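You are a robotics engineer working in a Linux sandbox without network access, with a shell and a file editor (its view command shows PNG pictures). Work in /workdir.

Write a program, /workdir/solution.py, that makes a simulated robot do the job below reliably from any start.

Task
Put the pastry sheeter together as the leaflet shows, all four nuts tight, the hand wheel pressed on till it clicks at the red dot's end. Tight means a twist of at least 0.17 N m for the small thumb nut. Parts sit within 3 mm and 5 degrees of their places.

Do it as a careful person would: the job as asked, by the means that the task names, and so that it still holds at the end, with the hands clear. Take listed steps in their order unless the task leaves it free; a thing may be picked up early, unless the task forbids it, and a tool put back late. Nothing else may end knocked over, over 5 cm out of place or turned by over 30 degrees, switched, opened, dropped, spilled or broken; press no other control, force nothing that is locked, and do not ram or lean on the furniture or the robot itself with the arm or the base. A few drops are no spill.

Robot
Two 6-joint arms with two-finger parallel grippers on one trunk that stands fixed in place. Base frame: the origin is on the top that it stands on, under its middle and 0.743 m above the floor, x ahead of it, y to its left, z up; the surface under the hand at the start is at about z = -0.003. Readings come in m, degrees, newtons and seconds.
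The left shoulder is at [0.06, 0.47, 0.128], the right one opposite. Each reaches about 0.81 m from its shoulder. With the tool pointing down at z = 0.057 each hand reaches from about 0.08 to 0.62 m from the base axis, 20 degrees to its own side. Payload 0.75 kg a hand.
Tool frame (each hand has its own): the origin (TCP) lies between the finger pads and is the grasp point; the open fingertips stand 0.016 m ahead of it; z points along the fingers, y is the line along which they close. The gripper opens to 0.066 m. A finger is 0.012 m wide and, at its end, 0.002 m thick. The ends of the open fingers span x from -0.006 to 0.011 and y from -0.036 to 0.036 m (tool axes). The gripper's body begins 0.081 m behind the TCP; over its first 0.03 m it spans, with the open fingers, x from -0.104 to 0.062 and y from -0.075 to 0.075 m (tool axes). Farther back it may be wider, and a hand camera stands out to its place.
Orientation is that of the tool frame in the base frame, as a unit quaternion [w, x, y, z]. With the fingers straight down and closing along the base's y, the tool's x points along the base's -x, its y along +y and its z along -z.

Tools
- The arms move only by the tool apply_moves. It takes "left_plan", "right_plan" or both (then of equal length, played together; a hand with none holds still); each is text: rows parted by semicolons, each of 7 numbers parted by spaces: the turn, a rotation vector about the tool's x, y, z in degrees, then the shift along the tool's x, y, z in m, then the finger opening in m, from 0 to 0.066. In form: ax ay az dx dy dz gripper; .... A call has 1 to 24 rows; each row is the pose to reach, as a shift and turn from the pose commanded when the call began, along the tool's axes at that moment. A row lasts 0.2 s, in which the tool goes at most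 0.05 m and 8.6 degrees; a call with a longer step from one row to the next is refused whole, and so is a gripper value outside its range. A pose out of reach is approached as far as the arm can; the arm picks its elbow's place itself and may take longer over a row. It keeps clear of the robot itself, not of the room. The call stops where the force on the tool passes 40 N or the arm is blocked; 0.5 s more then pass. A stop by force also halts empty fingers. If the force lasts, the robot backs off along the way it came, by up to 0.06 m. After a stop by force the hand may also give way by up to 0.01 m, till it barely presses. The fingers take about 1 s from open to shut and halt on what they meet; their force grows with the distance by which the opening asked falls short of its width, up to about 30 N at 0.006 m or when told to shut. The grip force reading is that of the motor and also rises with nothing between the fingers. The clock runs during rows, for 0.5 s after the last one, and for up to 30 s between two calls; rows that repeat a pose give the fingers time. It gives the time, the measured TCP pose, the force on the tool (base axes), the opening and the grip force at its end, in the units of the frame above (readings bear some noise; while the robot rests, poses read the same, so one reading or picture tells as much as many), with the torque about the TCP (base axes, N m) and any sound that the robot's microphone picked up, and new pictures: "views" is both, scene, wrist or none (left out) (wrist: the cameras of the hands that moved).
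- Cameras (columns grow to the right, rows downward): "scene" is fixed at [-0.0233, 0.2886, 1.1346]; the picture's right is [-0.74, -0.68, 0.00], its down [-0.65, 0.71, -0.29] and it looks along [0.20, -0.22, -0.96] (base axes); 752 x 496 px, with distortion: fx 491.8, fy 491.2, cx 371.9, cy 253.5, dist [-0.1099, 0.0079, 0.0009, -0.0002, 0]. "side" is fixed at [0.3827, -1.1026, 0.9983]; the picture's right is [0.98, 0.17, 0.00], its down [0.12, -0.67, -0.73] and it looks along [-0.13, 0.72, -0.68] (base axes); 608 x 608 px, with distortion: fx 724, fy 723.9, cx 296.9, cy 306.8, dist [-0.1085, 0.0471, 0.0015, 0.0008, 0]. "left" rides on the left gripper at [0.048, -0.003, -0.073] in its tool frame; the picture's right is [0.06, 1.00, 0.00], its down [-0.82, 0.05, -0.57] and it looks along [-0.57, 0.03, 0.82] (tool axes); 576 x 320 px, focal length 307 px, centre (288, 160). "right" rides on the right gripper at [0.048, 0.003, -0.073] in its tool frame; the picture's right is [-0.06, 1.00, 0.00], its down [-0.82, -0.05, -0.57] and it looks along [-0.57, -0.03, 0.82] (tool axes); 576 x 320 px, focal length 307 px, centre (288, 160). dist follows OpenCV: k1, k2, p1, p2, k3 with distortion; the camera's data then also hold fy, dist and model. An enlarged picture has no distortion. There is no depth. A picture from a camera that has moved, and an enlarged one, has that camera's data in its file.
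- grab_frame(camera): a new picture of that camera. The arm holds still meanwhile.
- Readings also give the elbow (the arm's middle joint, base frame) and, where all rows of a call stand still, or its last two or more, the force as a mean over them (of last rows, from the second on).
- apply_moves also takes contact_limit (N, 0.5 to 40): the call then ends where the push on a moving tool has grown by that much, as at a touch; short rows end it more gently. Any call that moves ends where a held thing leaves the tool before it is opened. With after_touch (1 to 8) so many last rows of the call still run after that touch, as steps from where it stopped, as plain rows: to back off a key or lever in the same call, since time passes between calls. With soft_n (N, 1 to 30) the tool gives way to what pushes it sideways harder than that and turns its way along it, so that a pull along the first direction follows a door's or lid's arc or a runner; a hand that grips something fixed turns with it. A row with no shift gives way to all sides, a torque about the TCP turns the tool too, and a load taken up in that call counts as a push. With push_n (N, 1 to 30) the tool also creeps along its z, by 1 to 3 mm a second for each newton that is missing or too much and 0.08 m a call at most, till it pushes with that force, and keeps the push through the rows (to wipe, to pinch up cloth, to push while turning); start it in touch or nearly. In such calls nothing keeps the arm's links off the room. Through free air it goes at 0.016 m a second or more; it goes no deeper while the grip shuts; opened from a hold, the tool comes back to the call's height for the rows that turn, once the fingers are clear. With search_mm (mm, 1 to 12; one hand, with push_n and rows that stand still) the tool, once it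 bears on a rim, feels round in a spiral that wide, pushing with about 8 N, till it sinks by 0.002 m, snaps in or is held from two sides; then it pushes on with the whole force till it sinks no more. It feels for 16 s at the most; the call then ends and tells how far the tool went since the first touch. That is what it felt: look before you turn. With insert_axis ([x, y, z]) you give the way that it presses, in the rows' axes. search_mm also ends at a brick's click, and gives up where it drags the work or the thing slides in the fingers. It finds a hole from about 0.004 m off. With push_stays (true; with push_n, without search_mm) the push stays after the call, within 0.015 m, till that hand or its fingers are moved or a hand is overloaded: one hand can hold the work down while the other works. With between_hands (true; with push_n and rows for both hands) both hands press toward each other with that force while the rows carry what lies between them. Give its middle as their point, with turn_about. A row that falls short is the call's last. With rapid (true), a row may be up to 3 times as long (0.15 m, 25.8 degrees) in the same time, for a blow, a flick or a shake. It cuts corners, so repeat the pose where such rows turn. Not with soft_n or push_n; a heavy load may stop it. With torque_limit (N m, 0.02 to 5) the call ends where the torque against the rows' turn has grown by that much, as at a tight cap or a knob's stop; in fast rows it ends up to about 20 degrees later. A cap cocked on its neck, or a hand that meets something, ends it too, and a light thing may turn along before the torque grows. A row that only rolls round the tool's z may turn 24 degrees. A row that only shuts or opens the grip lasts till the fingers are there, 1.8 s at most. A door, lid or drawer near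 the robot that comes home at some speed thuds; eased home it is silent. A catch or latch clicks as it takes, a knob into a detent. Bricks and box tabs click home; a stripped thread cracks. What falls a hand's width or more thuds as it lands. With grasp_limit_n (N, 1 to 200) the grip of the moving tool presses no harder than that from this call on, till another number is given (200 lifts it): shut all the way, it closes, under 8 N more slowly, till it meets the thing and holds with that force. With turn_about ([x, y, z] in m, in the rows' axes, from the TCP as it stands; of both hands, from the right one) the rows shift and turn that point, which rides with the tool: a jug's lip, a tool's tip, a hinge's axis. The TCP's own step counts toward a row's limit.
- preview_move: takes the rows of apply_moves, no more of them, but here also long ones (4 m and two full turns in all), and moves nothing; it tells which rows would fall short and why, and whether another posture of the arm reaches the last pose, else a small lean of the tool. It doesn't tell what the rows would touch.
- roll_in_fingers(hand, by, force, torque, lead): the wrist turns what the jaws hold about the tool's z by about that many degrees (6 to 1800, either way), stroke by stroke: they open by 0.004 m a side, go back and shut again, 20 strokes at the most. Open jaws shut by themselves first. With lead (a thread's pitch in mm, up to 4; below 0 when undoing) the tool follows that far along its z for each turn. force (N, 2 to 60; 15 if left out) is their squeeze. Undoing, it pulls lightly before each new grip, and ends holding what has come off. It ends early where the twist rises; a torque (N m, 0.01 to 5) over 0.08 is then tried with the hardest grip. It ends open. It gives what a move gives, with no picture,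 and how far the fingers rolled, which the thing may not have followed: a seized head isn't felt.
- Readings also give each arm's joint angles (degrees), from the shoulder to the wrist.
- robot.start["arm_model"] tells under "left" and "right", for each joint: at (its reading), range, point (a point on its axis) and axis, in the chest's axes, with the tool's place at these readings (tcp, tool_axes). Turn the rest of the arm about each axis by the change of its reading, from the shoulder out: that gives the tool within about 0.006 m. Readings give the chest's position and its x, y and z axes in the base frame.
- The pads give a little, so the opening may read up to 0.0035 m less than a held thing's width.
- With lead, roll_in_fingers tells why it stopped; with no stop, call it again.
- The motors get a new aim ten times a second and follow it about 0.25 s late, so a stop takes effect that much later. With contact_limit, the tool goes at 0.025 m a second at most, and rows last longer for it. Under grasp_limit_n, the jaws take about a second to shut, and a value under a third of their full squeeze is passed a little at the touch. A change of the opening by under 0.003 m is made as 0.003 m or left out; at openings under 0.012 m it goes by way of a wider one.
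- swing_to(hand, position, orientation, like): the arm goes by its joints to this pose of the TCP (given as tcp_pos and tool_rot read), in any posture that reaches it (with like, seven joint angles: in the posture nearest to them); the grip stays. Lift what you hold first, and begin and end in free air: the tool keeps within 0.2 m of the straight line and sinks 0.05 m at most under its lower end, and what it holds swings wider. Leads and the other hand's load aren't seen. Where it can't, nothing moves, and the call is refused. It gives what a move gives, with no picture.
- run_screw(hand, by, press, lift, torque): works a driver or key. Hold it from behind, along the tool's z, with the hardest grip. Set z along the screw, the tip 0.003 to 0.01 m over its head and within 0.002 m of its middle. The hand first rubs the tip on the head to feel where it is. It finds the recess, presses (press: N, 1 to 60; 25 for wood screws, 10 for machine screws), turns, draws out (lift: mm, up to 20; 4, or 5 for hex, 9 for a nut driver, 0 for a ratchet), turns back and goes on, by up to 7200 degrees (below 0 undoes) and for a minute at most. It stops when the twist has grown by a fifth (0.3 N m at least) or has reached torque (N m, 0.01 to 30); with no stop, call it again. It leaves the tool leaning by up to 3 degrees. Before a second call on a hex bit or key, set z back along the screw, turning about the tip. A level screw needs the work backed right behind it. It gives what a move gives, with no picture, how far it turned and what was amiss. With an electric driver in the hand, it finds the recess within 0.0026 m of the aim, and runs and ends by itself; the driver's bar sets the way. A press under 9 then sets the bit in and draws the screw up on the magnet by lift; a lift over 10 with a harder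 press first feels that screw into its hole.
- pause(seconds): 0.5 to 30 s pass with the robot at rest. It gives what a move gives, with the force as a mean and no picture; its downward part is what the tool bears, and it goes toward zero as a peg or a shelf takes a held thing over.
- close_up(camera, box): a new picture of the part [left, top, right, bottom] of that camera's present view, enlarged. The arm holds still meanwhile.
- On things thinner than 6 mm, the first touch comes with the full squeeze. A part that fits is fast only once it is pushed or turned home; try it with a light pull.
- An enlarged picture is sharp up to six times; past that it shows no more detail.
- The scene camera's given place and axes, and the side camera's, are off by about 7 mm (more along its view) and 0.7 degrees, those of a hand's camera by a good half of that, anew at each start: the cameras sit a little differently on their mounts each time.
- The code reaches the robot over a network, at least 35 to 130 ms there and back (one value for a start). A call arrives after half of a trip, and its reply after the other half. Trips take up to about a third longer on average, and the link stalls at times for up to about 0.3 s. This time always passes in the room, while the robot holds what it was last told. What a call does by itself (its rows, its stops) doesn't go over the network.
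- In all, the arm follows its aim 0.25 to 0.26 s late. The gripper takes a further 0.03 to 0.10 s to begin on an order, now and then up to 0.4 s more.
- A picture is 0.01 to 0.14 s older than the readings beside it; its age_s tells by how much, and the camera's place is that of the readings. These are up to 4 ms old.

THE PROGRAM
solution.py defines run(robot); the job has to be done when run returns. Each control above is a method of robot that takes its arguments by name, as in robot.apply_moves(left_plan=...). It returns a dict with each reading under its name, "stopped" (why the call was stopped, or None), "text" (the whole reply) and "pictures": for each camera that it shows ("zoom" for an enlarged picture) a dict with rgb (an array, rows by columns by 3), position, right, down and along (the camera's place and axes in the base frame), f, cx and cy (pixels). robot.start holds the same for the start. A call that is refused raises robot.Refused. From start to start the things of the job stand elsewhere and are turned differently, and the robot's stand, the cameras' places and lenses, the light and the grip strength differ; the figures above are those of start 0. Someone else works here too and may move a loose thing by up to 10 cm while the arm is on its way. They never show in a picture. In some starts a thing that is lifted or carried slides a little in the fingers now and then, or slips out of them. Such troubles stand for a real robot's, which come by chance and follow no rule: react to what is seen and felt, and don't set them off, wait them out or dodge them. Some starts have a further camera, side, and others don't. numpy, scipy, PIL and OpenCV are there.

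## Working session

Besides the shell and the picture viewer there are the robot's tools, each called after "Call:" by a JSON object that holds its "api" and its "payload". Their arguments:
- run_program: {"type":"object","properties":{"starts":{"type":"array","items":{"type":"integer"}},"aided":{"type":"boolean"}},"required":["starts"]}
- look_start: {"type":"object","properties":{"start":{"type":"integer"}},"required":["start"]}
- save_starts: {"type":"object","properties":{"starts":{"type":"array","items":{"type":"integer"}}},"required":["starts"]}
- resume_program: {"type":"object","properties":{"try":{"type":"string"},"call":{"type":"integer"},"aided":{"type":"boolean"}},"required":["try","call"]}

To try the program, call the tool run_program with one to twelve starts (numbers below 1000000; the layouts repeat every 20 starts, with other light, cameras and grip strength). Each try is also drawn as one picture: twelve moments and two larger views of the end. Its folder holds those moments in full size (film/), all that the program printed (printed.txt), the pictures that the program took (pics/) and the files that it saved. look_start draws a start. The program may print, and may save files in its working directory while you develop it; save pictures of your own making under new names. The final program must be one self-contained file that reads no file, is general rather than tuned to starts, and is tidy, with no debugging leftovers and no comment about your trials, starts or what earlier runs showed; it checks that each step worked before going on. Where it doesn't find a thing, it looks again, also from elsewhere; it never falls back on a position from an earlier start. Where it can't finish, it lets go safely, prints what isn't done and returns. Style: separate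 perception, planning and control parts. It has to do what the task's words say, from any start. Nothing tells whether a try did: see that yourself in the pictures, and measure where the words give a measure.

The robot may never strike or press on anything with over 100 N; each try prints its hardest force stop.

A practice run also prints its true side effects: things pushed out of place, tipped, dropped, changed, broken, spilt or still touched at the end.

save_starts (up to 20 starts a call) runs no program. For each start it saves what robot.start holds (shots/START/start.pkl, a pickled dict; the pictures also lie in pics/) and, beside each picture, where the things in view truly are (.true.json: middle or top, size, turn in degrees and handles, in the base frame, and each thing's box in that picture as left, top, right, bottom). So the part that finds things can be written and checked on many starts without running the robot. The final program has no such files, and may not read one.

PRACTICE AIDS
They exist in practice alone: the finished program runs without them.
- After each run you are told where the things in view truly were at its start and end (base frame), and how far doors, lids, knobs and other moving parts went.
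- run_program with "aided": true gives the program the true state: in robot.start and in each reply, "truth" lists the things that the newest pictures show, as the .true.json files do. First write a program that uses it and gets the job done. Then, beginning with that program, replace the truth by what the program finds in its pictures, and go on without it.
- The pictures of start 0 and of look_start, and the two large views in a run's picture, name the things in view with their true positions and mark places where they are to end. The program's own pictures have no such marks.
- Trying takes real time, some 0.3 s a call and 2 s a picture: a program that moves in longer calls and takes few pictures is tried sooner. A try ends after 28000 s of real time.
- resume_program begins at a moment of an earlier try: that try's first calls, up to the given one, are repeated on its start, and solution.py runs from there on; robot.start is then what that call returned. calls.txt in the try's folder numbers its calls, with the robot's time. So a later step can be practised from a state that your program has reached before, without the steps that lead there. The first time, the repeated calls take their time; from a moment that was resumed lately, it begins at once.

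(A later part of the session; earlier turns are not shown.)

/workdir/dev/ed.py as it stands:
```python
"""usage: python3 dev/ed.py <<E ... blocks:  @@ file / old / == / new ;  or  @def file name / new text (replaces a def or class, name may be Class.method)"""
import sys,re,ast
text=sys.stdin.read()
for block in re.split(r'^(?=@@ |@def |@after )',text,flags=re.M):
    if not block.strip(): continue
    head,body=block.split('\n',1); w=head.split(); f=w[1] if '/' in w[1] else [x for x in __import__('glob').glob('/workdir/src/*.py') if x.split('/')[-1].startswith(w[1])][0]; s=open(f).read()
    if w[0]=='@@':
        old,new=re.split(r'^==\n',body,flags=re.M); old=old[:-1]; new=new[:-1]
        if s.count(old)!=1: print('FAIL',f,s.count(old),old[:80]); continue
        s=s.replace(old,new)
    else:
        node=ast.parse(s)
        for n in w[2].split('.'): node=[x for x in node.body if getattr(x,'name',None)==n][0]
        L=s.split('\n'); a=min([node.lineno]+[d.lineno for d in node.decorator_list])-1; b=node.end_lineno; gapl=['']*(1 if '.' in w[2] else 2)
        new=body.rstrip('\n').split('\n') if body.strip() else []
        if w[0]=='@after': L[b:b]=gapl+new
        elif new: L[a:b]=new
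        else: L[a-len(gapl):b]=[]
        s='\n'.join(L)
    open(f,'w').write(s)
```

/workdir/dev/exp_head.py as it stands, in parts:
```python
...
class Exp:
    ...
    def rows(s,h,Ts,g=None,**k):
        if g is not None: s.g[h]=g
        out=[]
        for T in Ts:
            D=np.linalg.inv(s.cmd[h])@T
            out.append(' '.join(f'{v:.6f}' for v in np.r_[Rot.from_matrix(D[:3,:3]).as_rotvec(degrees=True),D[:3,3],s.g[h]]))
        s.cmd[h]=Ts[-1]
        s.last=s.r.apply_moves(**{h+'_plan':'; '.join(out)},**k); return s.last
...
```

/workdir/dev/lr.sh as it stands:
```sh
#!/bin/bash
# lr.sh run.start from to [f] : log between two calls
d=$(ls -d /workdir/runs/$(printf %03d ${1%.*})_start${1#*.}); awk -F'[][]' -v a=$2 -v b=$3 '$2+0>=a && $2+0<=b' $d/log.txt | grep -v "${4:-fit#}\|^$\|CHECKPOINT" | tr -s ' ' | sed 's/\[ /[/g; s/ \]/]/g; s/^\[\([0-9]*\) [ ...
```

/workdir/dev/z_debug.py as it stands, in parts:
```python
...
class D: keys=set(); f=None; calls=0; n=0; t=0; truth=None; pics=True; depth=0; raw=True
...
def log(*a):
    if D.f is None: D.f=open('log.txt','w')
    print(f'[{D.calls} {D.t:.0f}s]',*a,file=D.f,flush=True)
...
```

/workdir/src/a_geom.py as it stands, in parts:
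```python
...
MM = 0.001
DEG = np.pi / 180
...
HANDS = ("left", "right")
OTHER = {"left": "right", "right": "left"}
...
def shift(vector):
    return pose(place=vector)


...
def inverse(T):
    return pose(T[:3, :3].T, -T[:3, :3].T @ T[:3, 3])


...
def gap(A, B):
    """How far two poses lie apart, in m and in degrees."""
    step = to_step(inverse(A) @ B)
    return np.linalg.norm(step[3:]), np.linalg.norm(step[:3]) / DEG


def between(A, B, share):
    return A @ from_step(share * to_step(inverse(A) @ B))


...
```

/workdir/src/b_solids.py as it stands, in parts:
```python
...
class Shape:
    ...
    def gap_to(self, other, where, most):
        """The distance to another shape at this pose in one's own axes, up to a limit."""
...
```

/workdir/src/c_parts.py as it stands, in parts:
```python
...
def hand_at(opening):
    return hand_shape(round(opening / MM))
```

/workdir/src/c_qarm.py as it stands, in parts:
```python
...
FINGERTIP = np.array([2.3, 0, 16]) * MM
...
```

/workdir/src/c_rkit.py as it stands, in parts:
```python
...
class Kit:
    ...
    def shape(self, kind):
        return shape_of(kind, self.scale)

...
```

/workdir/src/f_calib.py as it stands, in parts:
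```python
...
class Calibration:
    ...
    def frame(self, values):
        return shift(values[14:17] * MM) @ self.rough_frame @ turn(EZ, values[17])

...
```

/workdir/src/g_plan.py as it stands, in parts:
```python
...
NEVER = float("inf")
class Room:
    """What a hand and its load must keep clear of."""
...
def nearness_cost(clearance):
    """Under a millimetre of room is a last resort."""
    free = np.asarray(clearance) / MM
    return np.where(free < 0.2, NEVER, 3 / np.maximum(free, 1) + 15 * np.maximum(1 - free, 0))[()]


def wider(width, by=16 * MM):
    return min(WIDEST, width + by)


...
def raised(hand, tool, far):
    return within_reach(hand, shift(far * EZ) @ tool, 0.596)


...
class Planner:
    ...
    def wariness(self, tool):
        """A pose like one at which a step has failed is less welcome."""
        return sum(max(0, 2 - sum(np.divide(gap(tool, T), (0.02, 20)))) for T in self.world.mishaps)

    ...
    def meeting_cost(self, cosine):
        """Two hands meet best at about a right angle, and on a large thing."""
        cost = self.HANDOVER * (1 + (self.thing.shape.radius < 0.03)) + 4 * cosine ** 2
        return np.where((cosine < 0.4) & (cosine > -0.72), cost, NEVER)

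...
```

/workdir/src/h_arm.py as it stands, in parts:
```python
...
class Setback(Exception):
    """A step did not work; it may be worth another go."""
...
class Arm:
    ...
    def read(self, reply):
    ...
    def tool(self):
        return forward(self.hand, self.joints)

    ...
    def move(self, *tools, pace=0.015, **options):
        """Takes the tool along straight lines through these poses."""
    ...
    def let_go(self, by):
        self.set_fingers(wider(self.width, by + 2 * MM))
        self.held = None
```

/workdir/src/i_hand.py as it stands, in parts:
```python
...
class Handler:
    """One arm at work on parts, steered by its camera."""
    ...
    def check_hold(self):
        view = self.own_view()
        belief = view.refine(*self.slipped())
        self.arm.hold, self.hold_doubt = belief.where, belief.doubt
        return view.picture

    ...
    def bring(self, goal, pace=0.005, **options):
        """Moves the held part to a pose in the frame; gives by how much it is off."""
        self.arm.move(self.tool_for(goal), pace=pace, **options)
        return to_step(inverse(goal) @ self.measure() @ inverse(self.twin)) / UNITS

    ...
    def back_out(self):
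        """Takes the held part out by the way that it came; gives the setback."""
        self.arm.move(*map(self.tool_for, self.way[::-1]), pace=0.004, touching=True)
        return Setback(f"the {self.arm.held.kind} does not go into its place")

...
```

View /workdir/dev/m.png

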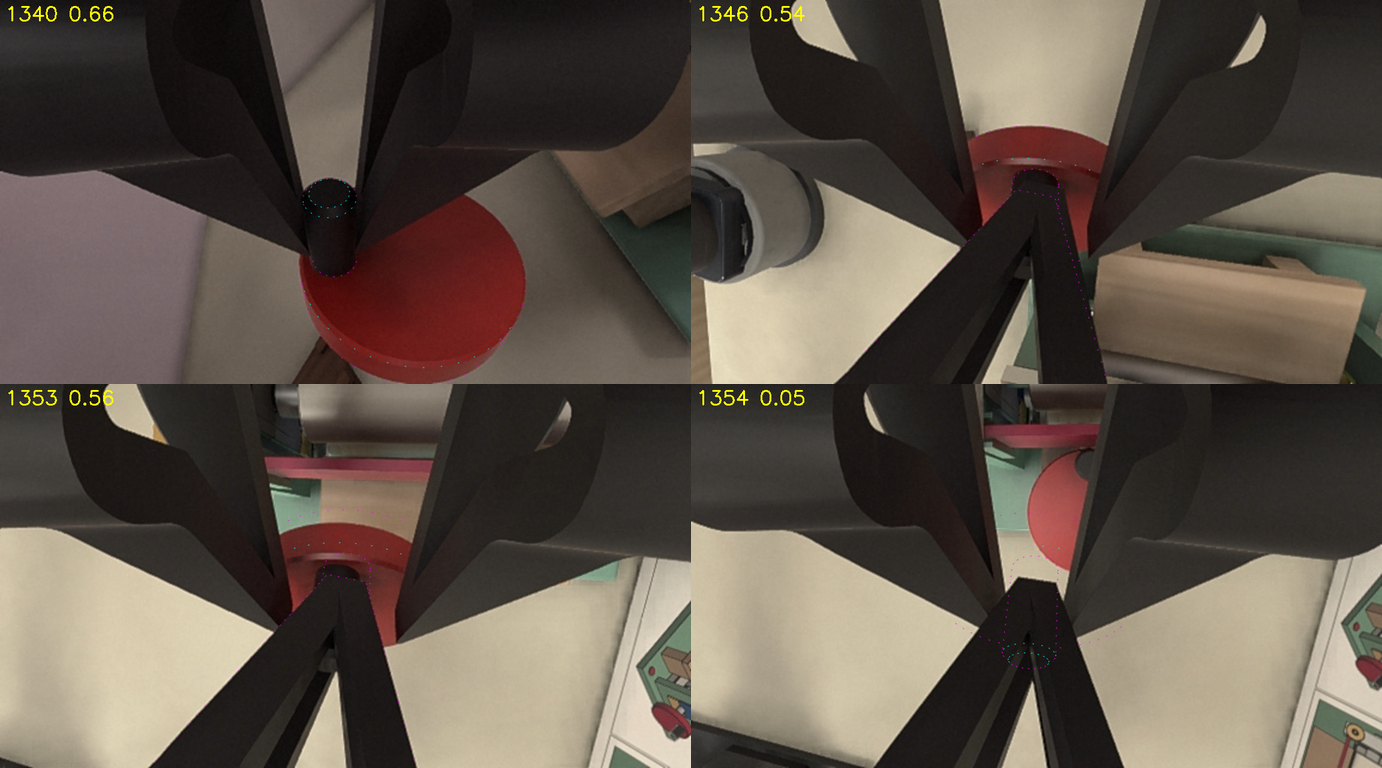

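```bash
cd /workdir && cat > dev/t43.py <<'E'
import re,glob,collections,numpy as np
W=collections.defaultdict(list);S=collections.defaultdict(list)
for f in sorted(glob.glob('runs/044_*/log.txt')+glob.glob('runs/05[14]_*/log.txt')):
    for m in re.finditer(r's=([-\d.]+)/.*\n\[(\d+) .*PICKED (.*) w=([\d.]+)/([\d.]+)',open(f).read()):
        W[m[3]].append(round(float(m[4])-float(m[5]),1)); S[m[3]].append((float(m[1]),f[14:-8]+':'+m[2]))
for k in W: w=sorted(W[k]); print(k,len(w),w[:2],w[-3:],sorted(S[k])[:3])
E
python3 dev/t43.py; dev/lr.sh 54.46 940 1075 | sed 's/slip \[[^]]*\]//' | cut -c1-105
```

```text
pan 39 [-1.6, -1.3] [-0.4, -0.3, -0.3] [(0.41, '48:174'), (0.44, '39:274'), (0.44, '45:206')]
brass bearing 65 [-1.2, -1.2] [-0.1, -0.1, -0.1] [(0.52, '38:198'), (0.54, '34:475'), (0.54, '34:494')]
steel roller 23 [-1.4, -1.0] [-0.6, -0.5, -0.5] [(0.53, '35:344'), (0.62, '39:428'), (0.64, '33:406')]
blue block 69 [-1.2, -1.0] [-0.2, -0.2, -0.2] [(0.51, '44:476'), (0.56, '30:382'), (0.57, '35:402')]
white roller 23 [-1.1, -1.1] [-0.6, -0.6, -0.6] [(0.65, '60:582'), (0.7, '37:540'), (0.7, '53:524')]
black bearing 59 [-0.7, -0.6] [-0.2, -0.2, -0.2] [(0.58, '35:574'), (0.59, '39:608'), (0.6, '28:586')]
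board 64 [-1.6, -1.5] [-0.3, -0.3, -0.3] [(0.65, '50:890'), (0.68, '31:696'), (0.69, '37:715')]
guard 25 [-1.5, -1.3] [-1.0, -1.0, -1.0] [(0.6, '28:733'), (0.6, '55:815'), (0.65, '53:788')]
bar 54 [-1.4, -1.4] [-1.0, -1.0, -1.0] [(0.6, '35:827'), (0.63, '43:822'), (0.66, '30:869')]
nut 118 [-1.4, -1.4] [-0.6, -0.6, 0.0] [(0.4, '44:1511'), (0.57, '60:1095'), (0.59, '50:1713')]
wheel 29 [-1.8, -1.6] [-0.3, -0.2, 2.7] [(0.05, '49:1761'), (0.4, '33:2206'), (0.54, '55:1446')]
941 z=87 err [-9.1 -16 14.5 17.4 -3.1 -1.1] F [13 7 6]  T[-6.3 -1 -3.3 -12.1]
944 z=80 err [-9.6 -15.6 15.6 16.9 -2.3 5.7] F [13 2 0]  T[-5.9 -1.9 -2.1 -15.2]
947 z=89 err [-1.9 -24.5 2.9 1.7 -1.7 13.5] F [4 12 -1]  T[3.9 10 .1 -22.7]
950 z=82 err [-6.3 -1.8 2.2 -37 -4.4 75.1] F [-2 2 1]  T[1.9 23.2 -1.7 -15.9]
953 z=160 err [-1.7 1.1 19.9 -46.7 -34.6 36.7] F [-3 2 3]  T[-2.2 21.7 -1.8 -15.9]
957 z=153 err [-2.5 .2 19.8 -47.9 -37.5 38.1] F [-2 0 1]  T[2.3 25.2 -2.1 -14.7]
960 z=194 err [.4 4.7 19.5 -47.1 -32.9 6] F [0 0 1]  T[-.8 22.3 -2.1 -15.5]
963 z=187 err [0 4.5 19 -49.8 -34.9 11] F [-2 2 0]  T[4 24.1 -2.1 -15.1]
966 z=201 err [.2 4.7 19.2 -47.3 -3.1 8.5] F [0 1 -1]  T[-.5 21.5 -1.6 -15.2]
969 z=194 err [-.3 4.5 19.2 -46.3 -3.9 12.7] F [-2 2 2]  T[-1.5 21.1 -1.8 -15.2]
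972 z=210 err [-.4 4.8 18.7 -49.9 -27.7 12.6] F [0 0 -1]  T[.4 22 -2.4 -15.7]
975 z=203 err [.6 6 19.2 -45.6 -31.4 -3.7] F [-1 0 -2]  T[-.7 21.8 -1.1 -15.3]
978 z=192 err [-.3 4.1 19 -48 -32.1 8.9] F [0 1 -2]  T[1.5 24.3 -2 -16]
981 z=204 err [-5.9 3.4 19.6 -48.6 -29.1 20] F [-2 2 1]  T[-.3 21.9 -1.9 -16.4]
984 z=197 err [.7 5.3 19.4 -47.5 -31.3 -1.2] F [0 2 0]  T[-.5 21.8 -1.8 -15.5]
987 z=189 err [-.9 3.5 19.1 -52.2 -33.4 18.2] F [2 -1 1]  T[5 26.5 -2 -16.1]
990 z=210 err [-.2 4.5 19 -51.1 -27.3 1.9] F [0 0 -1]  T[4.9 25.5 -1.9 -16.1]
993 z=203 err [.3 5.2 19.3 -48.3 -29.5 4.2] F [0 1 1]  T[-.6 22 -2.1 -16.3]
996 z=210 err [.3 4.9 18.9 -49.7 -27.7 7.4] F [0 0 -2]  T[0 21.2 -2.5 -16]
999 z=203 err [.1 5.2 19.1 -47.6 -29.2 4.6] F [-2 1 1]  T[-.3 2.5 -1.7 -15.2]
1002 z=211 err [-1.1 4 18.8 -5.8 -27.9 15.6] F [0 1 0]  T[.6 22.1 -2.3 -15.8]
1005 z=204 err [.1 4.7 19.4 -46.8 -29.9 4.2] F [0 -1 0]  T[-1 21.2 -1.9 -15.4]
1008 z=211 err [-4.9 3.1 19.4 -5.2 -28.3 18.9] F [-2 1 0]  T[.5 22.4 -2.8 -15.3]
1010 SETBACK the guard does not go into its place
1010 PLAN take over: guard right lean 52 drop 0 span 0 at [.31 -.1 .14] .8s
1026 PICKED guard w=32.6/34.1 off [.2 1.7 -0 -2.1 -.1 .2]
1026 PLAN take over: guard left lean 45 drop 0 span 0 at [.25 -.11 .13] 1.0s
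1053 PICKED guard w=2.9/3.9 off [.1 .1 -0 -2.1 .1 .7]
1053 PLAN seat: guard left lean 0 drop 1 span 0 at [0 -.03 .07] .1s
1060 SETBACK the frame is not where it was
```

```bash
cd /workdir && dev/lr.sh 54.46 800 941 | grep -A50 "PLAN pick up: guard" | cut -c1-125
```

```text
855 PLAN pick up: guard left lean 15 drop 0 span 0 at [.17 .06 0] .4s
868 PICKED guard w=2.6/3.9 off [0 .2 0 .4 .1 -.2]
868 PLAN seat: guard left lean 15 drop 1 span 0 at [0 -.03 .07] .1s
873 WATCH from [89 -253 185]
878 z=128 err [-0 -.2 0 .8 -.1 -.7] F [2 -5 1] slip [-.4 .5 -.1] T[.1 -1.3 -1.2 -1]
881 z=109 err [.4 -.2 .2 1.1 .7 .2] F [0 -1 0] slip [-.4 .4 -.1] T[-.4 -1 -.7 -1.2]
884 z=109 err [.4 .2 .2 -.3 .7 -1.9] F [0 -1 -2] slip [-.4 .3 -.1] T[-0 -1.2 -.6 -1.2]
887 z=109 err [.1 -.2 .1 -.2 .3 -0] F [2 -4 -1] slip [-.4 .3 -.1] T[-.1 -.9 -.5 -1.1]
890 z=102 err [-.2 -.5 -.3 .8 -1.1 2.8] F [0 1 4] slip [-.4 .3 -.1] T[.2 -.4 -1.3 -.7]
893 z=98 err [-.6 -1.5 -.3 1.6 -1.8 4.5] F [1 0 5] slip [.2 .1 -.1] T[-0 -.8 -.8 -.7]
896 z=106 err [-.1 -.8 0 -.5 -.8 .8] F [-1 3 -2] slip [.7 -0 -.1] T[.2 -.8 -.6 -1]
899 z=99 err [-.4 -1.1 0 -.4 -1.3 4.3] F [-2 0 5] slip [1.2 -.2 -0] T[.4 -1.4 -1.2 -1]
902 z=106 err [-.1 -.8 -.2 -.3 -1.5 .4] F [-2 3 -1] slip [1.6 -.3 0] T[.2 -1.4 -.6 -.8]
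905 z=99 err [-.2 -1.2 -.3 -.2 -2.3 4] F [0 -1 5] slip [2.1 -.4 .1] T[.1 -.7 -1.2 -1.7]
908 z=106 err [-.2 -.4 .1 .1 -.5 1.8] F [-2 4 0] slip [2.6 -.6 .1] T[-.1 -1 -1 -1.1]
911 z=99 err [-.4 -.7 -.1 .6 -1.8 4.9] F [0 -2 5] slip [2.9 -.7 .1] T[-.1 -1.6 -1.2 -.9]
914 z=107 err [-.2 -.3 -.3 -.4 -1.3 .1] F [-2 3 -1] slip [3.2 -.7 .1] T[-.4 -1.2 -1.3 -1.7]
917 z=100 err [-.4 -1.1 -.2 .9 -1.4 3.1] F [0 -1 3] slip [3.7 -.9 .2] T[-.2 -1.9 -1.2 -.9]
920 z=88 err [-1.2 -9.9 -.9 3 -2.6 6.5] F [-1 1 4] slip [13 -2 -0] T[.1 -.4 -.4 -.2]
923 z=80 err [-.7 -14.7 -1.2 5.3 -3.3 8.9] F [-3 6 3] slip [26.9 -4.9 .2] T[-.6 -.6 -1 -.9]
926 z=74 err [-.7 -.4 -1.2 13.6 -3.6 4.9] F [-3 5 4] slip [26.4 8.6 1] T[-12.2 .1 3.5 -.8]
929 z=73 err [-.7 -21.3 4 15.1 4.8 17.2] F [9 -6 3] slip [45.5 .8 -3] T[-9.3 -.4 -4.7 -.3]
932 z=93 err [-1.4 -13.7 3.1 5.4 3.8 -2.2] F [1 1 -3] slip [57.6 -8.8 4.5] T[.3 -.7 -1.2 -.3]
935 z=86 err [-4.9 -19.1 .1 12.4 -2.8 -1.2] F [-1 8 14] slip [69 -1.6 5.5] T[-.1 .8 -1.7 -1]
938 z=73 err [-7.4 -17.2 10 12.5 -1.4 11.5] F [7 9 20] slip [77.4 -11.9 5.7] T[-1.4 -1.6 -1.4 -7.4]
941 z=87 err [-9.1 -16 14.5 17.4 -3.1 -1.1] F [13 7 6] slip [82.6 -9.9 2.8] T[-6.3 -1 -3.3 -12.1]
```

```bash
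cd /workdir && python3 dev/ed.py <<'E'
@def i_hand Handler.lower
    def lower(self, top, end):
        """Lowers the held part; gives by how much it is off in the end.

        Where a corner catches on a rim, the part is eased off and aimed a little the other way."""
        def lowered(depth, pace):
            aside = np.clip(-np.mean(misses, 0), -1.5, 1.5) * (MM, MM, 0)
            return self.bring(between(top, end, depth / length) @ shift(aside), pace, touching=True)

        length, levers = gap(top, end)[0] / MM, np.ptp(self.arm.held.shape.points, axis=0)[[1, 0]] / (2 * MM)
        depth, misses = 0.0, [np.zeros(3)]
        for _ in range(24):
            aim = min(depth + (15 if depth > 6 else 7), length)
            error = lowered(aim, 0.003)
            if (np.abs(error[:5]) > (12, 7, 7, 6, 6)).any():
                break
            reached = aim - error[5]
            if reached > length - 2 or (aim == length and reached > max(12, length - 6)):
                return error
            reached -= np.abs(error[:2]) @ levers * DEG
            if reached > min(aim - 4, max(depth + 3, 8)):
                depth, misses = reached, misses if reached < 6 else misses[:1]
            else:
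                depth, misses = reached - 3, misses + [error[3:]]
                lowered(depth, 0.005)
        raise self.back_out()
@@ i_hand
max(grip.width - 5 * MM, 0.3 * MM) < arm.width < grip.width + 3 * MM:
==
max(grip.width - 4 * MM, 0.3 * MM) < arm.width < grip.width + 1.2 * MM:
@@ i_hand
        arm.move(raised(self.hand, arm.tool, 0.03), pace=0.008)
        self.check_hold()
==
        low = arm.tool
        arm.move(raised(self.hand, low, 0.03), pace=0.008)
        self.check_hold()
        if self.hold_score < 0.22:
            arm.move(low, pace=0.004, touching=True)
            arm.let_go(step.opening - step.grip.width)
            raise Setback(f"what the fingers held was not the {thing.kind} as it was seen")
@@ i_hand
        self.arm.hold, self.hold_doubt = belief.where, belief.doubt
==
        self.arm.hold, self.hold_doubt, self.hold_score = belief.where, belief.doubt, belief.score
@@ i_hand
best.where, best.doubt, best.score
==
best.where, best.doubt, best.score / 2
@@ i_hand
self.hold_score < 0.8 and
==
self.hold_score < 0.4 and
@@ g_plan
        """The left hand comes at the thing from the left, the right one from the right."""
        def crowding(step):
            return self.wariness(step.tool(self.world)) + sum(
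==
        """The left hand comes at the thing from the left, the right one from the right, best over the bare table."""
        def crowding(step):
            is_over_frame = np.linalg.norm((step.where - self.world.frame.where)[:2, 3]) < 0.15
            return 1.5 * is_over_frame + self.wariness(step.tool(self.world)) + sum(
@@ g_plan
                cost += nearness_cost(hand_at(wider(giver.grip.width, 8 * MM)).gap_to(
                    hand_at(opening), inverse(giver.grip.tool) @ tool, Room.AMPLE) - 3 * MM)
==
                cost += nearness_cost(min(hand_at(a).gap_to(hand_at(b), inverse(giver.grip.tool) @ tool, Room.AMPLE)
                                          for a, b in openings) - 3 * MM)
@@ g_plan
        opening, options = wider(taker.grip.width), []
==
        opening, options = wider(taker.grip.width), []
        openings = [(giver.grip.width, opening), (giver.grip.width, taker.grip.width),
                    (wider(giver.grip.width, 8 * MM), taker.grip.width)]
@@ dev/z_debug.py
    log('CHECKPOINT',D.calls,label)
==
    log('CHECKPOINT',D.calls,label,'MB',__import__('resource').getrusage(0).ru_maxrss//1024)
E
cat > dev/t44.py <<'E'
import re,glob,collections,numpy as np
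E=collections.defaultdict(list)
for f in sorted(glob.glob('runs/05[14]_*/log.txt')):
    for m in re.finditer(r'PLAN seat: ([a-z ]*) (?:left|right)((?:(?!PLAN|SETBACK).)*?)SEATED',open(f).read(),re.S):
        es=[np.abs(np.array(e.split(),float)) for e in re.findall(r'err \[(.*?)\]',m[2])]
        E[m[1]]+=es[-3:]
for k in E: print(k,np.max(E[k],0))
E
python3 dev/t44.py; cat dev/t14.py | head -30; cat dev/t32.py
```

```text
pan [2.7 1.5 0.8 3.2 3.2 4.5]
brass bearing [1.1 0.7 0.7 1.2 2.3 2.7]
steel roller [0.4 0.8 0.5 2.4 2.3 5.8]
blue block [0.7 0.5 0.4 0.7 1.  3.4]
white roller [0.5 0.6 0.6 2.  2.1 4.6]
black bearing [0.6 0.4 0.4 0.8 0.9 3.4]
board [1.5 0.5 0.4 2.1 1.5 3.1]
guard [0.6 0.6 0.8 1.8 2.2 3.8]
bar [0.5 0.5 0.4 1.3 1.7 3.8]
nut [0.9 2.5 6.4 1.8 2.1 6.5]
wheel [1.3 0.8 0.5 7.  2.4 1.6]
exec(open('/workdir/dev/lib.py').read())
def world_of(s):
    th=truth(s); tp,k=true_poses(th); w=World(); w.kit=Kit(k)
    for kind,T in tp:
        t=Thing(kind,w.kit.shape(kind),T,2.)
        if kind=='frame': w.frame=t; w.level=T[2,3]; t.where=shift(FEET*EZ)@T
        else: w.add(t)
    size,T=pickle.load(open('/workdir/dev/leaflets.pkl','rb'))[s]; w.leaflet=Thing('leaflet',shape_of('leaflet',size),T,6.); w.outward[0]=T[:3,0]; w.extent[0]=T[:3,0]@T[:3,3]+.195
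    for t in list(w.loose):
        if t.kind=='guard': w.add(Thing('guard holder',w.kit.shape('guard holder'),t.where@inverse(w.kit.sized(STANDS['guard holder']['guard'])),2.))
    return w
def culprit(w,room,T,op):
    h=hand_at(op); P=moved(T,h.points); names={id(t.shape):t.kind for t in w.loose+w.stands+w.seated+[w.leaflet,w.frame]}
    return min([*zip(room.extent-(P@room.outward.T).max(0),('back','left','right')),(P[:,2].min()-room.level,'table')]+[(h.gap_to(s,inverse(T)@W,.03)-b,names.get(id(s),'fixture')) for s,W,b in room.bodies])
def why(w,t,seat):
    p=Planner(w,t,seat,t.where); pk=[];st=[]
    for h in p.holds:
        for T in t.where@p.twins@h.grip.tool:
            if posture_cost(h.hand,T)<NEVER: pk.append((*min(culprit(w,p.room,X,wider(h.grip.width,.007)) for X in (T,backed_off(h.hand,T,.03))),h.hand[0],round(slant_of(T[:3,2]))))
        for tw in p.ways_round[p.carrying_in(h,p.ways_round)<NEVER][:3]:
            X=[*(p.way@tw@h.grip.tool),w.frame.where@seat@p.part.short_by(p.part.drops[-1]*MM)@tw@h.grip.tool]
            st.append((*min(culprit(w,p.room,T,wider(h.grip.width,.006)) for T in X),h.hand[0],round(slant_of(X[0][:3,2]))))
    f=lambda L:' '.join(f'{a*1e3:.0f}{b[:5]}-{c}{d}' for a,b,c,d in sorted(L)[::-1][:4])
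    print('   ',t.kind,(t.middle[:2]*1e3).round(),'PICK',len(pk),f(pk),'| SEAT',((w.frame.where@seat)[:2,3]*1e3).round(),round(heading(w.frame.where[:3,0])),len(st),f(st))
def chain(w,th,seat):
    starts=[(t,t.where) for t in th]; out=''; t0=time.time(); c=None
    for _ in range(9):
        c=next_step(w,starts,seat)
        if c is None: out+='NONE'; why(w,th[0],seat); break
        T=w.frame.where@seat@c.twin if c.action=='seat' else c.where
src=open('/workdir/dev/t14.py').read(); exec(src[:src.index('for a in sys.argv')])
def state(a,label):
    r,s=a.split('.'); f=open(f'/workdir/runs/{int(r):03d}_start{s}/states.pkl','rb')
    while True:
        x=pickle.load(f)
        if x[1].split()[0]==label: return x[2]
w=world_from(state(sys.argv[1],sys.argv[2])['world'],World()); kind=[k for k in PARTS if k.startswith(sys.argv[3])][0]
th=[t for t in w.loose if t.kind==kind]; seat=vacant_seats(w,kind)[0]; print('back',w.extent,'scale',w.kit.scale,'leaf',w.leaflet.shape.tag[1][1] if hasattr(w.leaflet.shape,'tag') else '',(w.leaflet.where[:3,3]*1e3).round(),round(heading(w.leaflet.where[:3,0]),1))
why(w,th[0],seat); print(chain(w,th,seat)[0])
```

```bash
cd /workdir && python3 dev/t32.py 54.49 18 whe | tail -1; sed -n 30,60p dev/t14.py; (OMP_NUM_THREADS=1 timeout 540 python3 dev/t14.py 0 1f 2 3f 4 5f 6 7f 8 9f > /tmp/a.txt 2>&1 &  OMP_NUM_THREADS=1 timeout 540 python3 dev/t14.py 10 11f 12 13f 14 15f 16 17f 18 19f > /tmp/b.txt 2>&1; wait); cat /tmp/a.txt /tmp/b.txt | cut -c1-260
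```

```text
R34H45H45H45>30(56s)
        T=w.frame.where@seat@c.twin if c.action=='seat' else c.where
        out+={'pick up':c.hand[0].upper(),'set down':'_','take over':'H','seat':'>'}[c.action]+'%.0f'%slant_of((T@c.grip.tool)[:3,2])+(f'/{c.span}' if c.span and c.span<145 else '')
        if c.action=='seat': break
        c.thing.where=c.where; starts=[(c.thing,c.where if c.action=='set down' else Hold(c.hand,c.grip))]
    return out+(f'({time.time()-t0:.0f}s)' if time.time()-t0>4 else ''),c.thing if c else th[0]
for a in sys.argv[1:]:
    s=int(a.rstrip('f')); w=world_of(s); out=[]
    w.loose.append(Thing('wheel',w.kit.shape('wheel'),shift((.2,-.33,w.level))@turn(EZ,47*s)@w.kit.sized(STANDS['wheel stand']['wheel'])))
    for kind,part in PARTS.items():
        for i,seat in enumerate(vacant_seats(w,kind)):
            th=[t for t in w.loose if t.kind==kind]
            if not th: continue
            x=th[0]; T0=x.where
            if 'f' in a:
                for j,f in enumerate(part.faces[:4] if i==0 else []):
                    if j or kind in ('guard','wheel'): x.where=shift((*T0[:2,3],w.level))@turn(EZ,heading(T0[:3,0]))@w.kit.lie(kind,f); out.append(f'{kind[:3]}{j}:'+chain(w,[x],seat)[0])
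            else:
                o,x=chain(w,th,seat); out.append(kind[:3]+':'+o)
            if kind=='nut' and i<3 and 'NONE' not in out[-1]: w.loose.append(replace(x,where=T0))
            w.loose.remove(x); x.where=seat; w.seated.append(x)
    print(s,' '.join(o for o in out if 'f' in a or re.search(r'NONE|H|\(|/|[4-7]\d',o)),flush=True)
import resource; print(resource.getrusage(0).ru_maxrss//1024,'MB')
Still running in the background as job /tmp/bash_jobs.1000/7693b1e3b01b (pid 464).
```

```bash
sleep 45; cd /workdir; cat /tmp/a.txt /tmp/b.txt | cut -c1-330
```

```text
0 whe:R30H59>20(18s)
    guard [177. -28.] PICK 66 -5guard-l45 -5guard-l45 -5guard-l15 -5guard-l15 | SEAT [337.  48.] -95 80 8white-l0 8white-l0 8white-l8 8white-l8
    wheel [ 204. -326.] PICK 13 -8table-r64 -8table-r64 -9table-r64 -9table-r64 | SEAT [356. -77.] -95 902 19steel-l60 19steel-r46 19steel-r10 19steel-r41
1 pan1:L30H56_38L8>8(4s) bra1:R0_0R45_45R0>0(11s) bra2:R45_45R0>0(8s) bra3:R45_45L45_45R0>0(17s) blu1:R45_45R0>0 blu2:R45_45R0>0(6s) bla1:R0_0R45_45R8>8(8s) bla2:R52>38 bla3:R45_45R52>38(7s) boa1:L9H45_23L15>15(4s) boa2:L29_52L15>15 boa3:L0H45H45>15 gua0:NONE gua1:L0>0 bar1:R0H45>30 bar2:R45>45 nut1:R45>45/75(14s) nut2:R30_61R45
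2 nut:R0_0L0>0(5s) nut:R0_0L0>0(5s)
    guard [180.  94.] PICK 78 -5guard-l15 -5guard-l15 -5guard-l15 -5guard-l15 | SEAT [391.  76.] 167 40 9white-l0 9white-l0 9white-l8 9white-l8
3 pan1:L30H64_23L8>8(4s) bra1:R30_60R38>38(5s) bra2:R38>52 bra3:R45_45R38>52 blu1:R45_45R37>38 blu2:R45>45 bla1:R15_15R45_45R38>38(7s) bla2:R23_23R45>45 bla3:R30_60R45>45 boa1:L10H45>0 boa2:L29_52R0>0 boa3:L45H68>0 gua0:NONE gua1:L8>8 bar1:R0H45>45 bar2:R45>45 nut1:R38>52/55(11s) nut2:R45_45R45>45/105(10s) nut3:R6>38/85 whe0:R50
4 whe:R30H45>10(6s)
    guard [137.  29.] PICK 60 -5guard-r30 -5guard-l30 -5guard-r30 -5guard-l30 | SEAT [267.  36.] -101 82 7white-r0 7white-l0 7white-l0 7white-r8
    wheel [ 197. -334.] PICK 7 -20table-r69 -49right-r69 -50right-r64 -50right-r69 | SEAT [273. -81.] -101 1000 18steel-r70 18steel-l61 18steel-r46 18steel-r10
5 pan1:L45H64>8 bra1:R45_45R8>8 bra2:R45_45R8>8 bra3:R37_52R52>38(6s) blu1:R0_0R45_45R0>0(10s) blu2:R52>38 bla1:R45_45R0>0 bla2:R45>45 bla3:R45_45R52>38(5s) boa1:L24H52>15(8s) boa2:L23H60_15L8>8 boa3:L30H64_45L8>8(5s) gua0:NONE gua1:L0>0 bar1:R0H45>23 bar2:R45>45 nut1:R0_0R52>38/95(16s) nut2:R8H67_45R0>0(38s) nut3:R36>8 whe0:R50
6 nut:R0_0L22>22/115(6s) nut:R0_0L15>15/135 nut:R15>15/95
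10 nut:R15_15L0>0(6s) nut:R15_15L0>0(6s)
    guard [150.  80.] PICK 60 -5guard-r45 -5guard-r45 -5guard-r30 -5guard-r30 | SEAT [340.   0.] 171 81 7white-r0 7white-l0 7white-r0 7white-l0
11 pan1:L30H68>15 bra1:R0_0R45_45R8>8(9s) bra2:R8_8R45>45 bra3:R45_45R45_45R8>8(10s) blu1:R45_45R15>15(5s) blu2:R45_45R15>15 bla1:R0_0R45_45R15>15(7s) bla2:R45>45 bla3:R45_45R45>45(5s) boa1:L9H45_0L0>0 boa2:L29_52L0>0 boa3:R45H68>0 gua0:NONE gua1:L15>15 bar1:L0H45>15 bar2:R45>45 nut1:R45>45/65(14s) nut2:R0H68>45/115(13s) nut3:R2
12 nut:R15>15/135 whe:R62>10
    guard [151.  -3.] PICK 64 -5guard-r30 -5guard-l30 -5guard-l30 -5guard-r30 | SEAT [343. -61.] 9 54 9white-r0 9white-r0 8white-r8 8white-r8
    wheel [ 198. -336.] PICK 7 -34right-r69 -35right-r55 -37right-r69 -42right-r64 | SEAT [468.  -8.] 9 626 19bar-l45 18leafl-l46 18leafl-l46 17nut-l45
13 pan1:L30H68>15 bra1:L0_0L45_45L30>30(12s) bra2:L52>38 bra3:L45_45L52>38(4s) blu1:R45_45L30>30 blu2:R45_45L30>30 bla1:R0_0R45_45L30>30(10s) bla2:R60>30 bla3:R45_45L45>45 boa1:L10H45_8L0>0(5s) boa2:L29_52L0>0 boa3:L45H67_15L0>0(4s) gua0:NONE gua1:L38H41H36H30>0(7s) bar1:L0H45>30 bar2:R30>60 nut1:R45>45/105(5s) nut2:R38_52L45>45
14 nut:R30>30/95 nut:R0_0L22>23/95(6s) nut:R22>22/95 whe:R15H45H45>45(5s)
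    guard [166.  41.] PICK 66 -5guard-l15 -5guard-l15 -5guard-r15 -5guard-r15 | SEAT [349. -39.] 87 76 8white-r0 8white-r0 8white-r8 8white-r8
15 pan1:L30H68>15 bra1:R15_15R45_45L0>0(10s) bra2:R45>45 bra3:R45_45L53>38(6s) blu1:L45_45L0>0(4s) blu2:R45>45 bla1:R45_45L0>0 bla2:R30>60 bla3:R37_53L45>45(7s) boa1:L5H38>8 boa2:L29_52R8>8 boa3:L45H67>8 gua0:NONE gua1:R8>8 bar1:R30H45>0 bar2:R45>45 nut1:R38>53/55(22s) nut2:R30_60L45>45/85(82s) nut3:R43_0L0>0(5s) whe0:R10_10L50>
```

```bash
cd /workdir; grep -oh "^[0-9]* \|whe[0-9]:[^ ]*" /tmp/a.txt /tmp/b.txt | tr '\n' ' '; python3 dev/ed.py <<'E'
@@ g_plan
            lengths[np.ix_(rows[other], rows[hand])] = self.meeting_cost(cosines).min(0) + extra
==
            apart = np.linalg.norm(tips[other][0, :, None] - tips[hand][:, None], axis=-1)
            crossed = (apart < 12 * MM) & (np.minimum.outer(widths[other], widths[hand]) < 15 * MM)
            lengths[np.ix_(rows[other], rows[hand])] = np.where(crossed, NEVER, self.meeting_cost(cosines)).min(0) + extra
@@ g_plan
        for hand, other in OTHER.items():
            extra
==
        tips = {hand: (tools[hand] @ shift(FINGERTIP))[..., :3, 3] for hand in HANDS}
        widths = {hand: [nodes[index].grip.width for index in rows[hand]] for hand in HANDS}
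        for hand, other in OTHER.items():
            extra
E
echo; python3 dev/t32.py 54.49 18 whe | tail -1;  python3 dev/t32.py 54.46 18 whe | tail -1; python3 dev/t32.py 54.55 18 whe | tail -1; python3 dev/t32.py 54.60 18 whe | tail -1;  timeout 250 python3 dev/t14.py 14
```

```text
0      1  whe0:R50>40 whe1:NONE(7s) whe2:R36>30 whe3:R36>30 2    3  whe0:R50>42 whe1:R60>15 whe2:R50>18 whe3:R50>18 4      5  whe0:R50>42 whe1:NONE(8s) whe2:R50>10 whe3:R50>10 6  10    11  whe0:R60>30(5s) whe1:R60>0 whe2:R50>10 whe3:R50>10 12      13  whe0:R10H45>45(6s) whe1:NONE(6s) whe2:R15H45>45(5s) whe3:R20H34>45(5s) 14    15  whe0:R10_10L50>40(19s) whe1:R60H45>45(12s) whe2:R10H45>45(19s) whe3:R10_20L50>40(19s) 
R34H45H45H45>30(54s)
R32H45>18(7s)
R28H30>10(7s)
R49H67>10(17s)
14 nut:R30>30/95 nut:R0_0L22>23/95(6s) nut:R22>22/95 whe:R15H45H45>45(5s)
117 MB
```

```bash
cd /workdir; wc -l src/*.py; cat dev/mk.sh; cat dev/x_go.py; free -m; ls runs | tail -5; du -sh runs; df -h /workdir | tail -1
```

```text
   138 src/a_geom.py
   190 src/b_solids.py
   162 src/c_parts.py
    96 src/c_qarm.py
   244 src/c_rkit.py
   300 src/d_track.py
   188 src/e_find.py
   102 src/f_calib.py
   334 src/f_eyes.py
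   482 src/g_plan.py
   203 src/h_arm.py
   382 src/i_hand.py
   302 src/k_job.py
  3123 total
#!/bin/bash
# usage: mk.sh [tail [run.start checkpoint-prefix]]   builds solution.py
cd /workdir; if [ -z "$1" ]; then cat src/[a-y]_*.py > solution.py; else cat src/[a-y]_*.py dev/z_debug.py dev/x_$1.py > solution.py
python3 - "$2" "$3" <<'P' >> solution.py
import sys,pickle,glob,base64,zlib
if not sys.argv[1]: print('BLOB=None'); sys.exit()
a,_,b=sys.argv[1].partition('.'); d=sorted(glob.glob(f'runs/{int(a):03d}_start{b or "*"}'))[0]; f=open(d+'/states.pkl','rb')
while True:
    s=pickle.load(f)
    if s[1].split()[0]==sys.argv[2]: break
print('BLOB=',base64.b64encode(zlib.compress(pickle.dumps(s)))); print('resume',d,s[0],file=sys.stderr)
P
fi; python3 -m py_compile solution.py && wc -l solution.py
_run,_ready,_fit,_Job=run,Job.get_ready,Job.fit,Job
def ready(job):
    if not BLOB: _ready(job); checkpoint(job,'survey')
def fit(job,kind,seat):
    D.setbacks=0
    t=_fit(job,kind,seat); checkpoint(job,f'{len(job.world.seated)} {kind}'); return t
Job.get_ready,Job.fit=ready,fit
def run(robot):
    global Job
    robot=Spy(robot)
    try:
        job=restore(robot,BLOB) if BLOB else _Job(robot)
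        Job=lambda r:job
        _run(robot); log('END',job.shortcomings()); final_truth(job)
    except Exception: log('CRASH',traceback.format_exc())
def final_truth(job):
    w=job.world; out={}
    for name in job.eyes.corrections:
        p=job.eyes.whole(name); px=p.pixels(moved(w.frame.where,w.frame.shape.points))
        save('end_'+name,job.eyes.enlarged(name,p,px.min(0)-22,px.max(0)+22).rgb)
    pickle.dump((world_state(w),D.truth),open('end.pkl','wb'))
               total        used        free      shared  buff/cache   available
Mem:            3984         399        3470          13         375        3585
Swap:              0           0           0
054_start52
054_start53
054_start54
054_start55
054_start60
9.0G	runs
/dev/vda        252G   11G   71G  13% /
```

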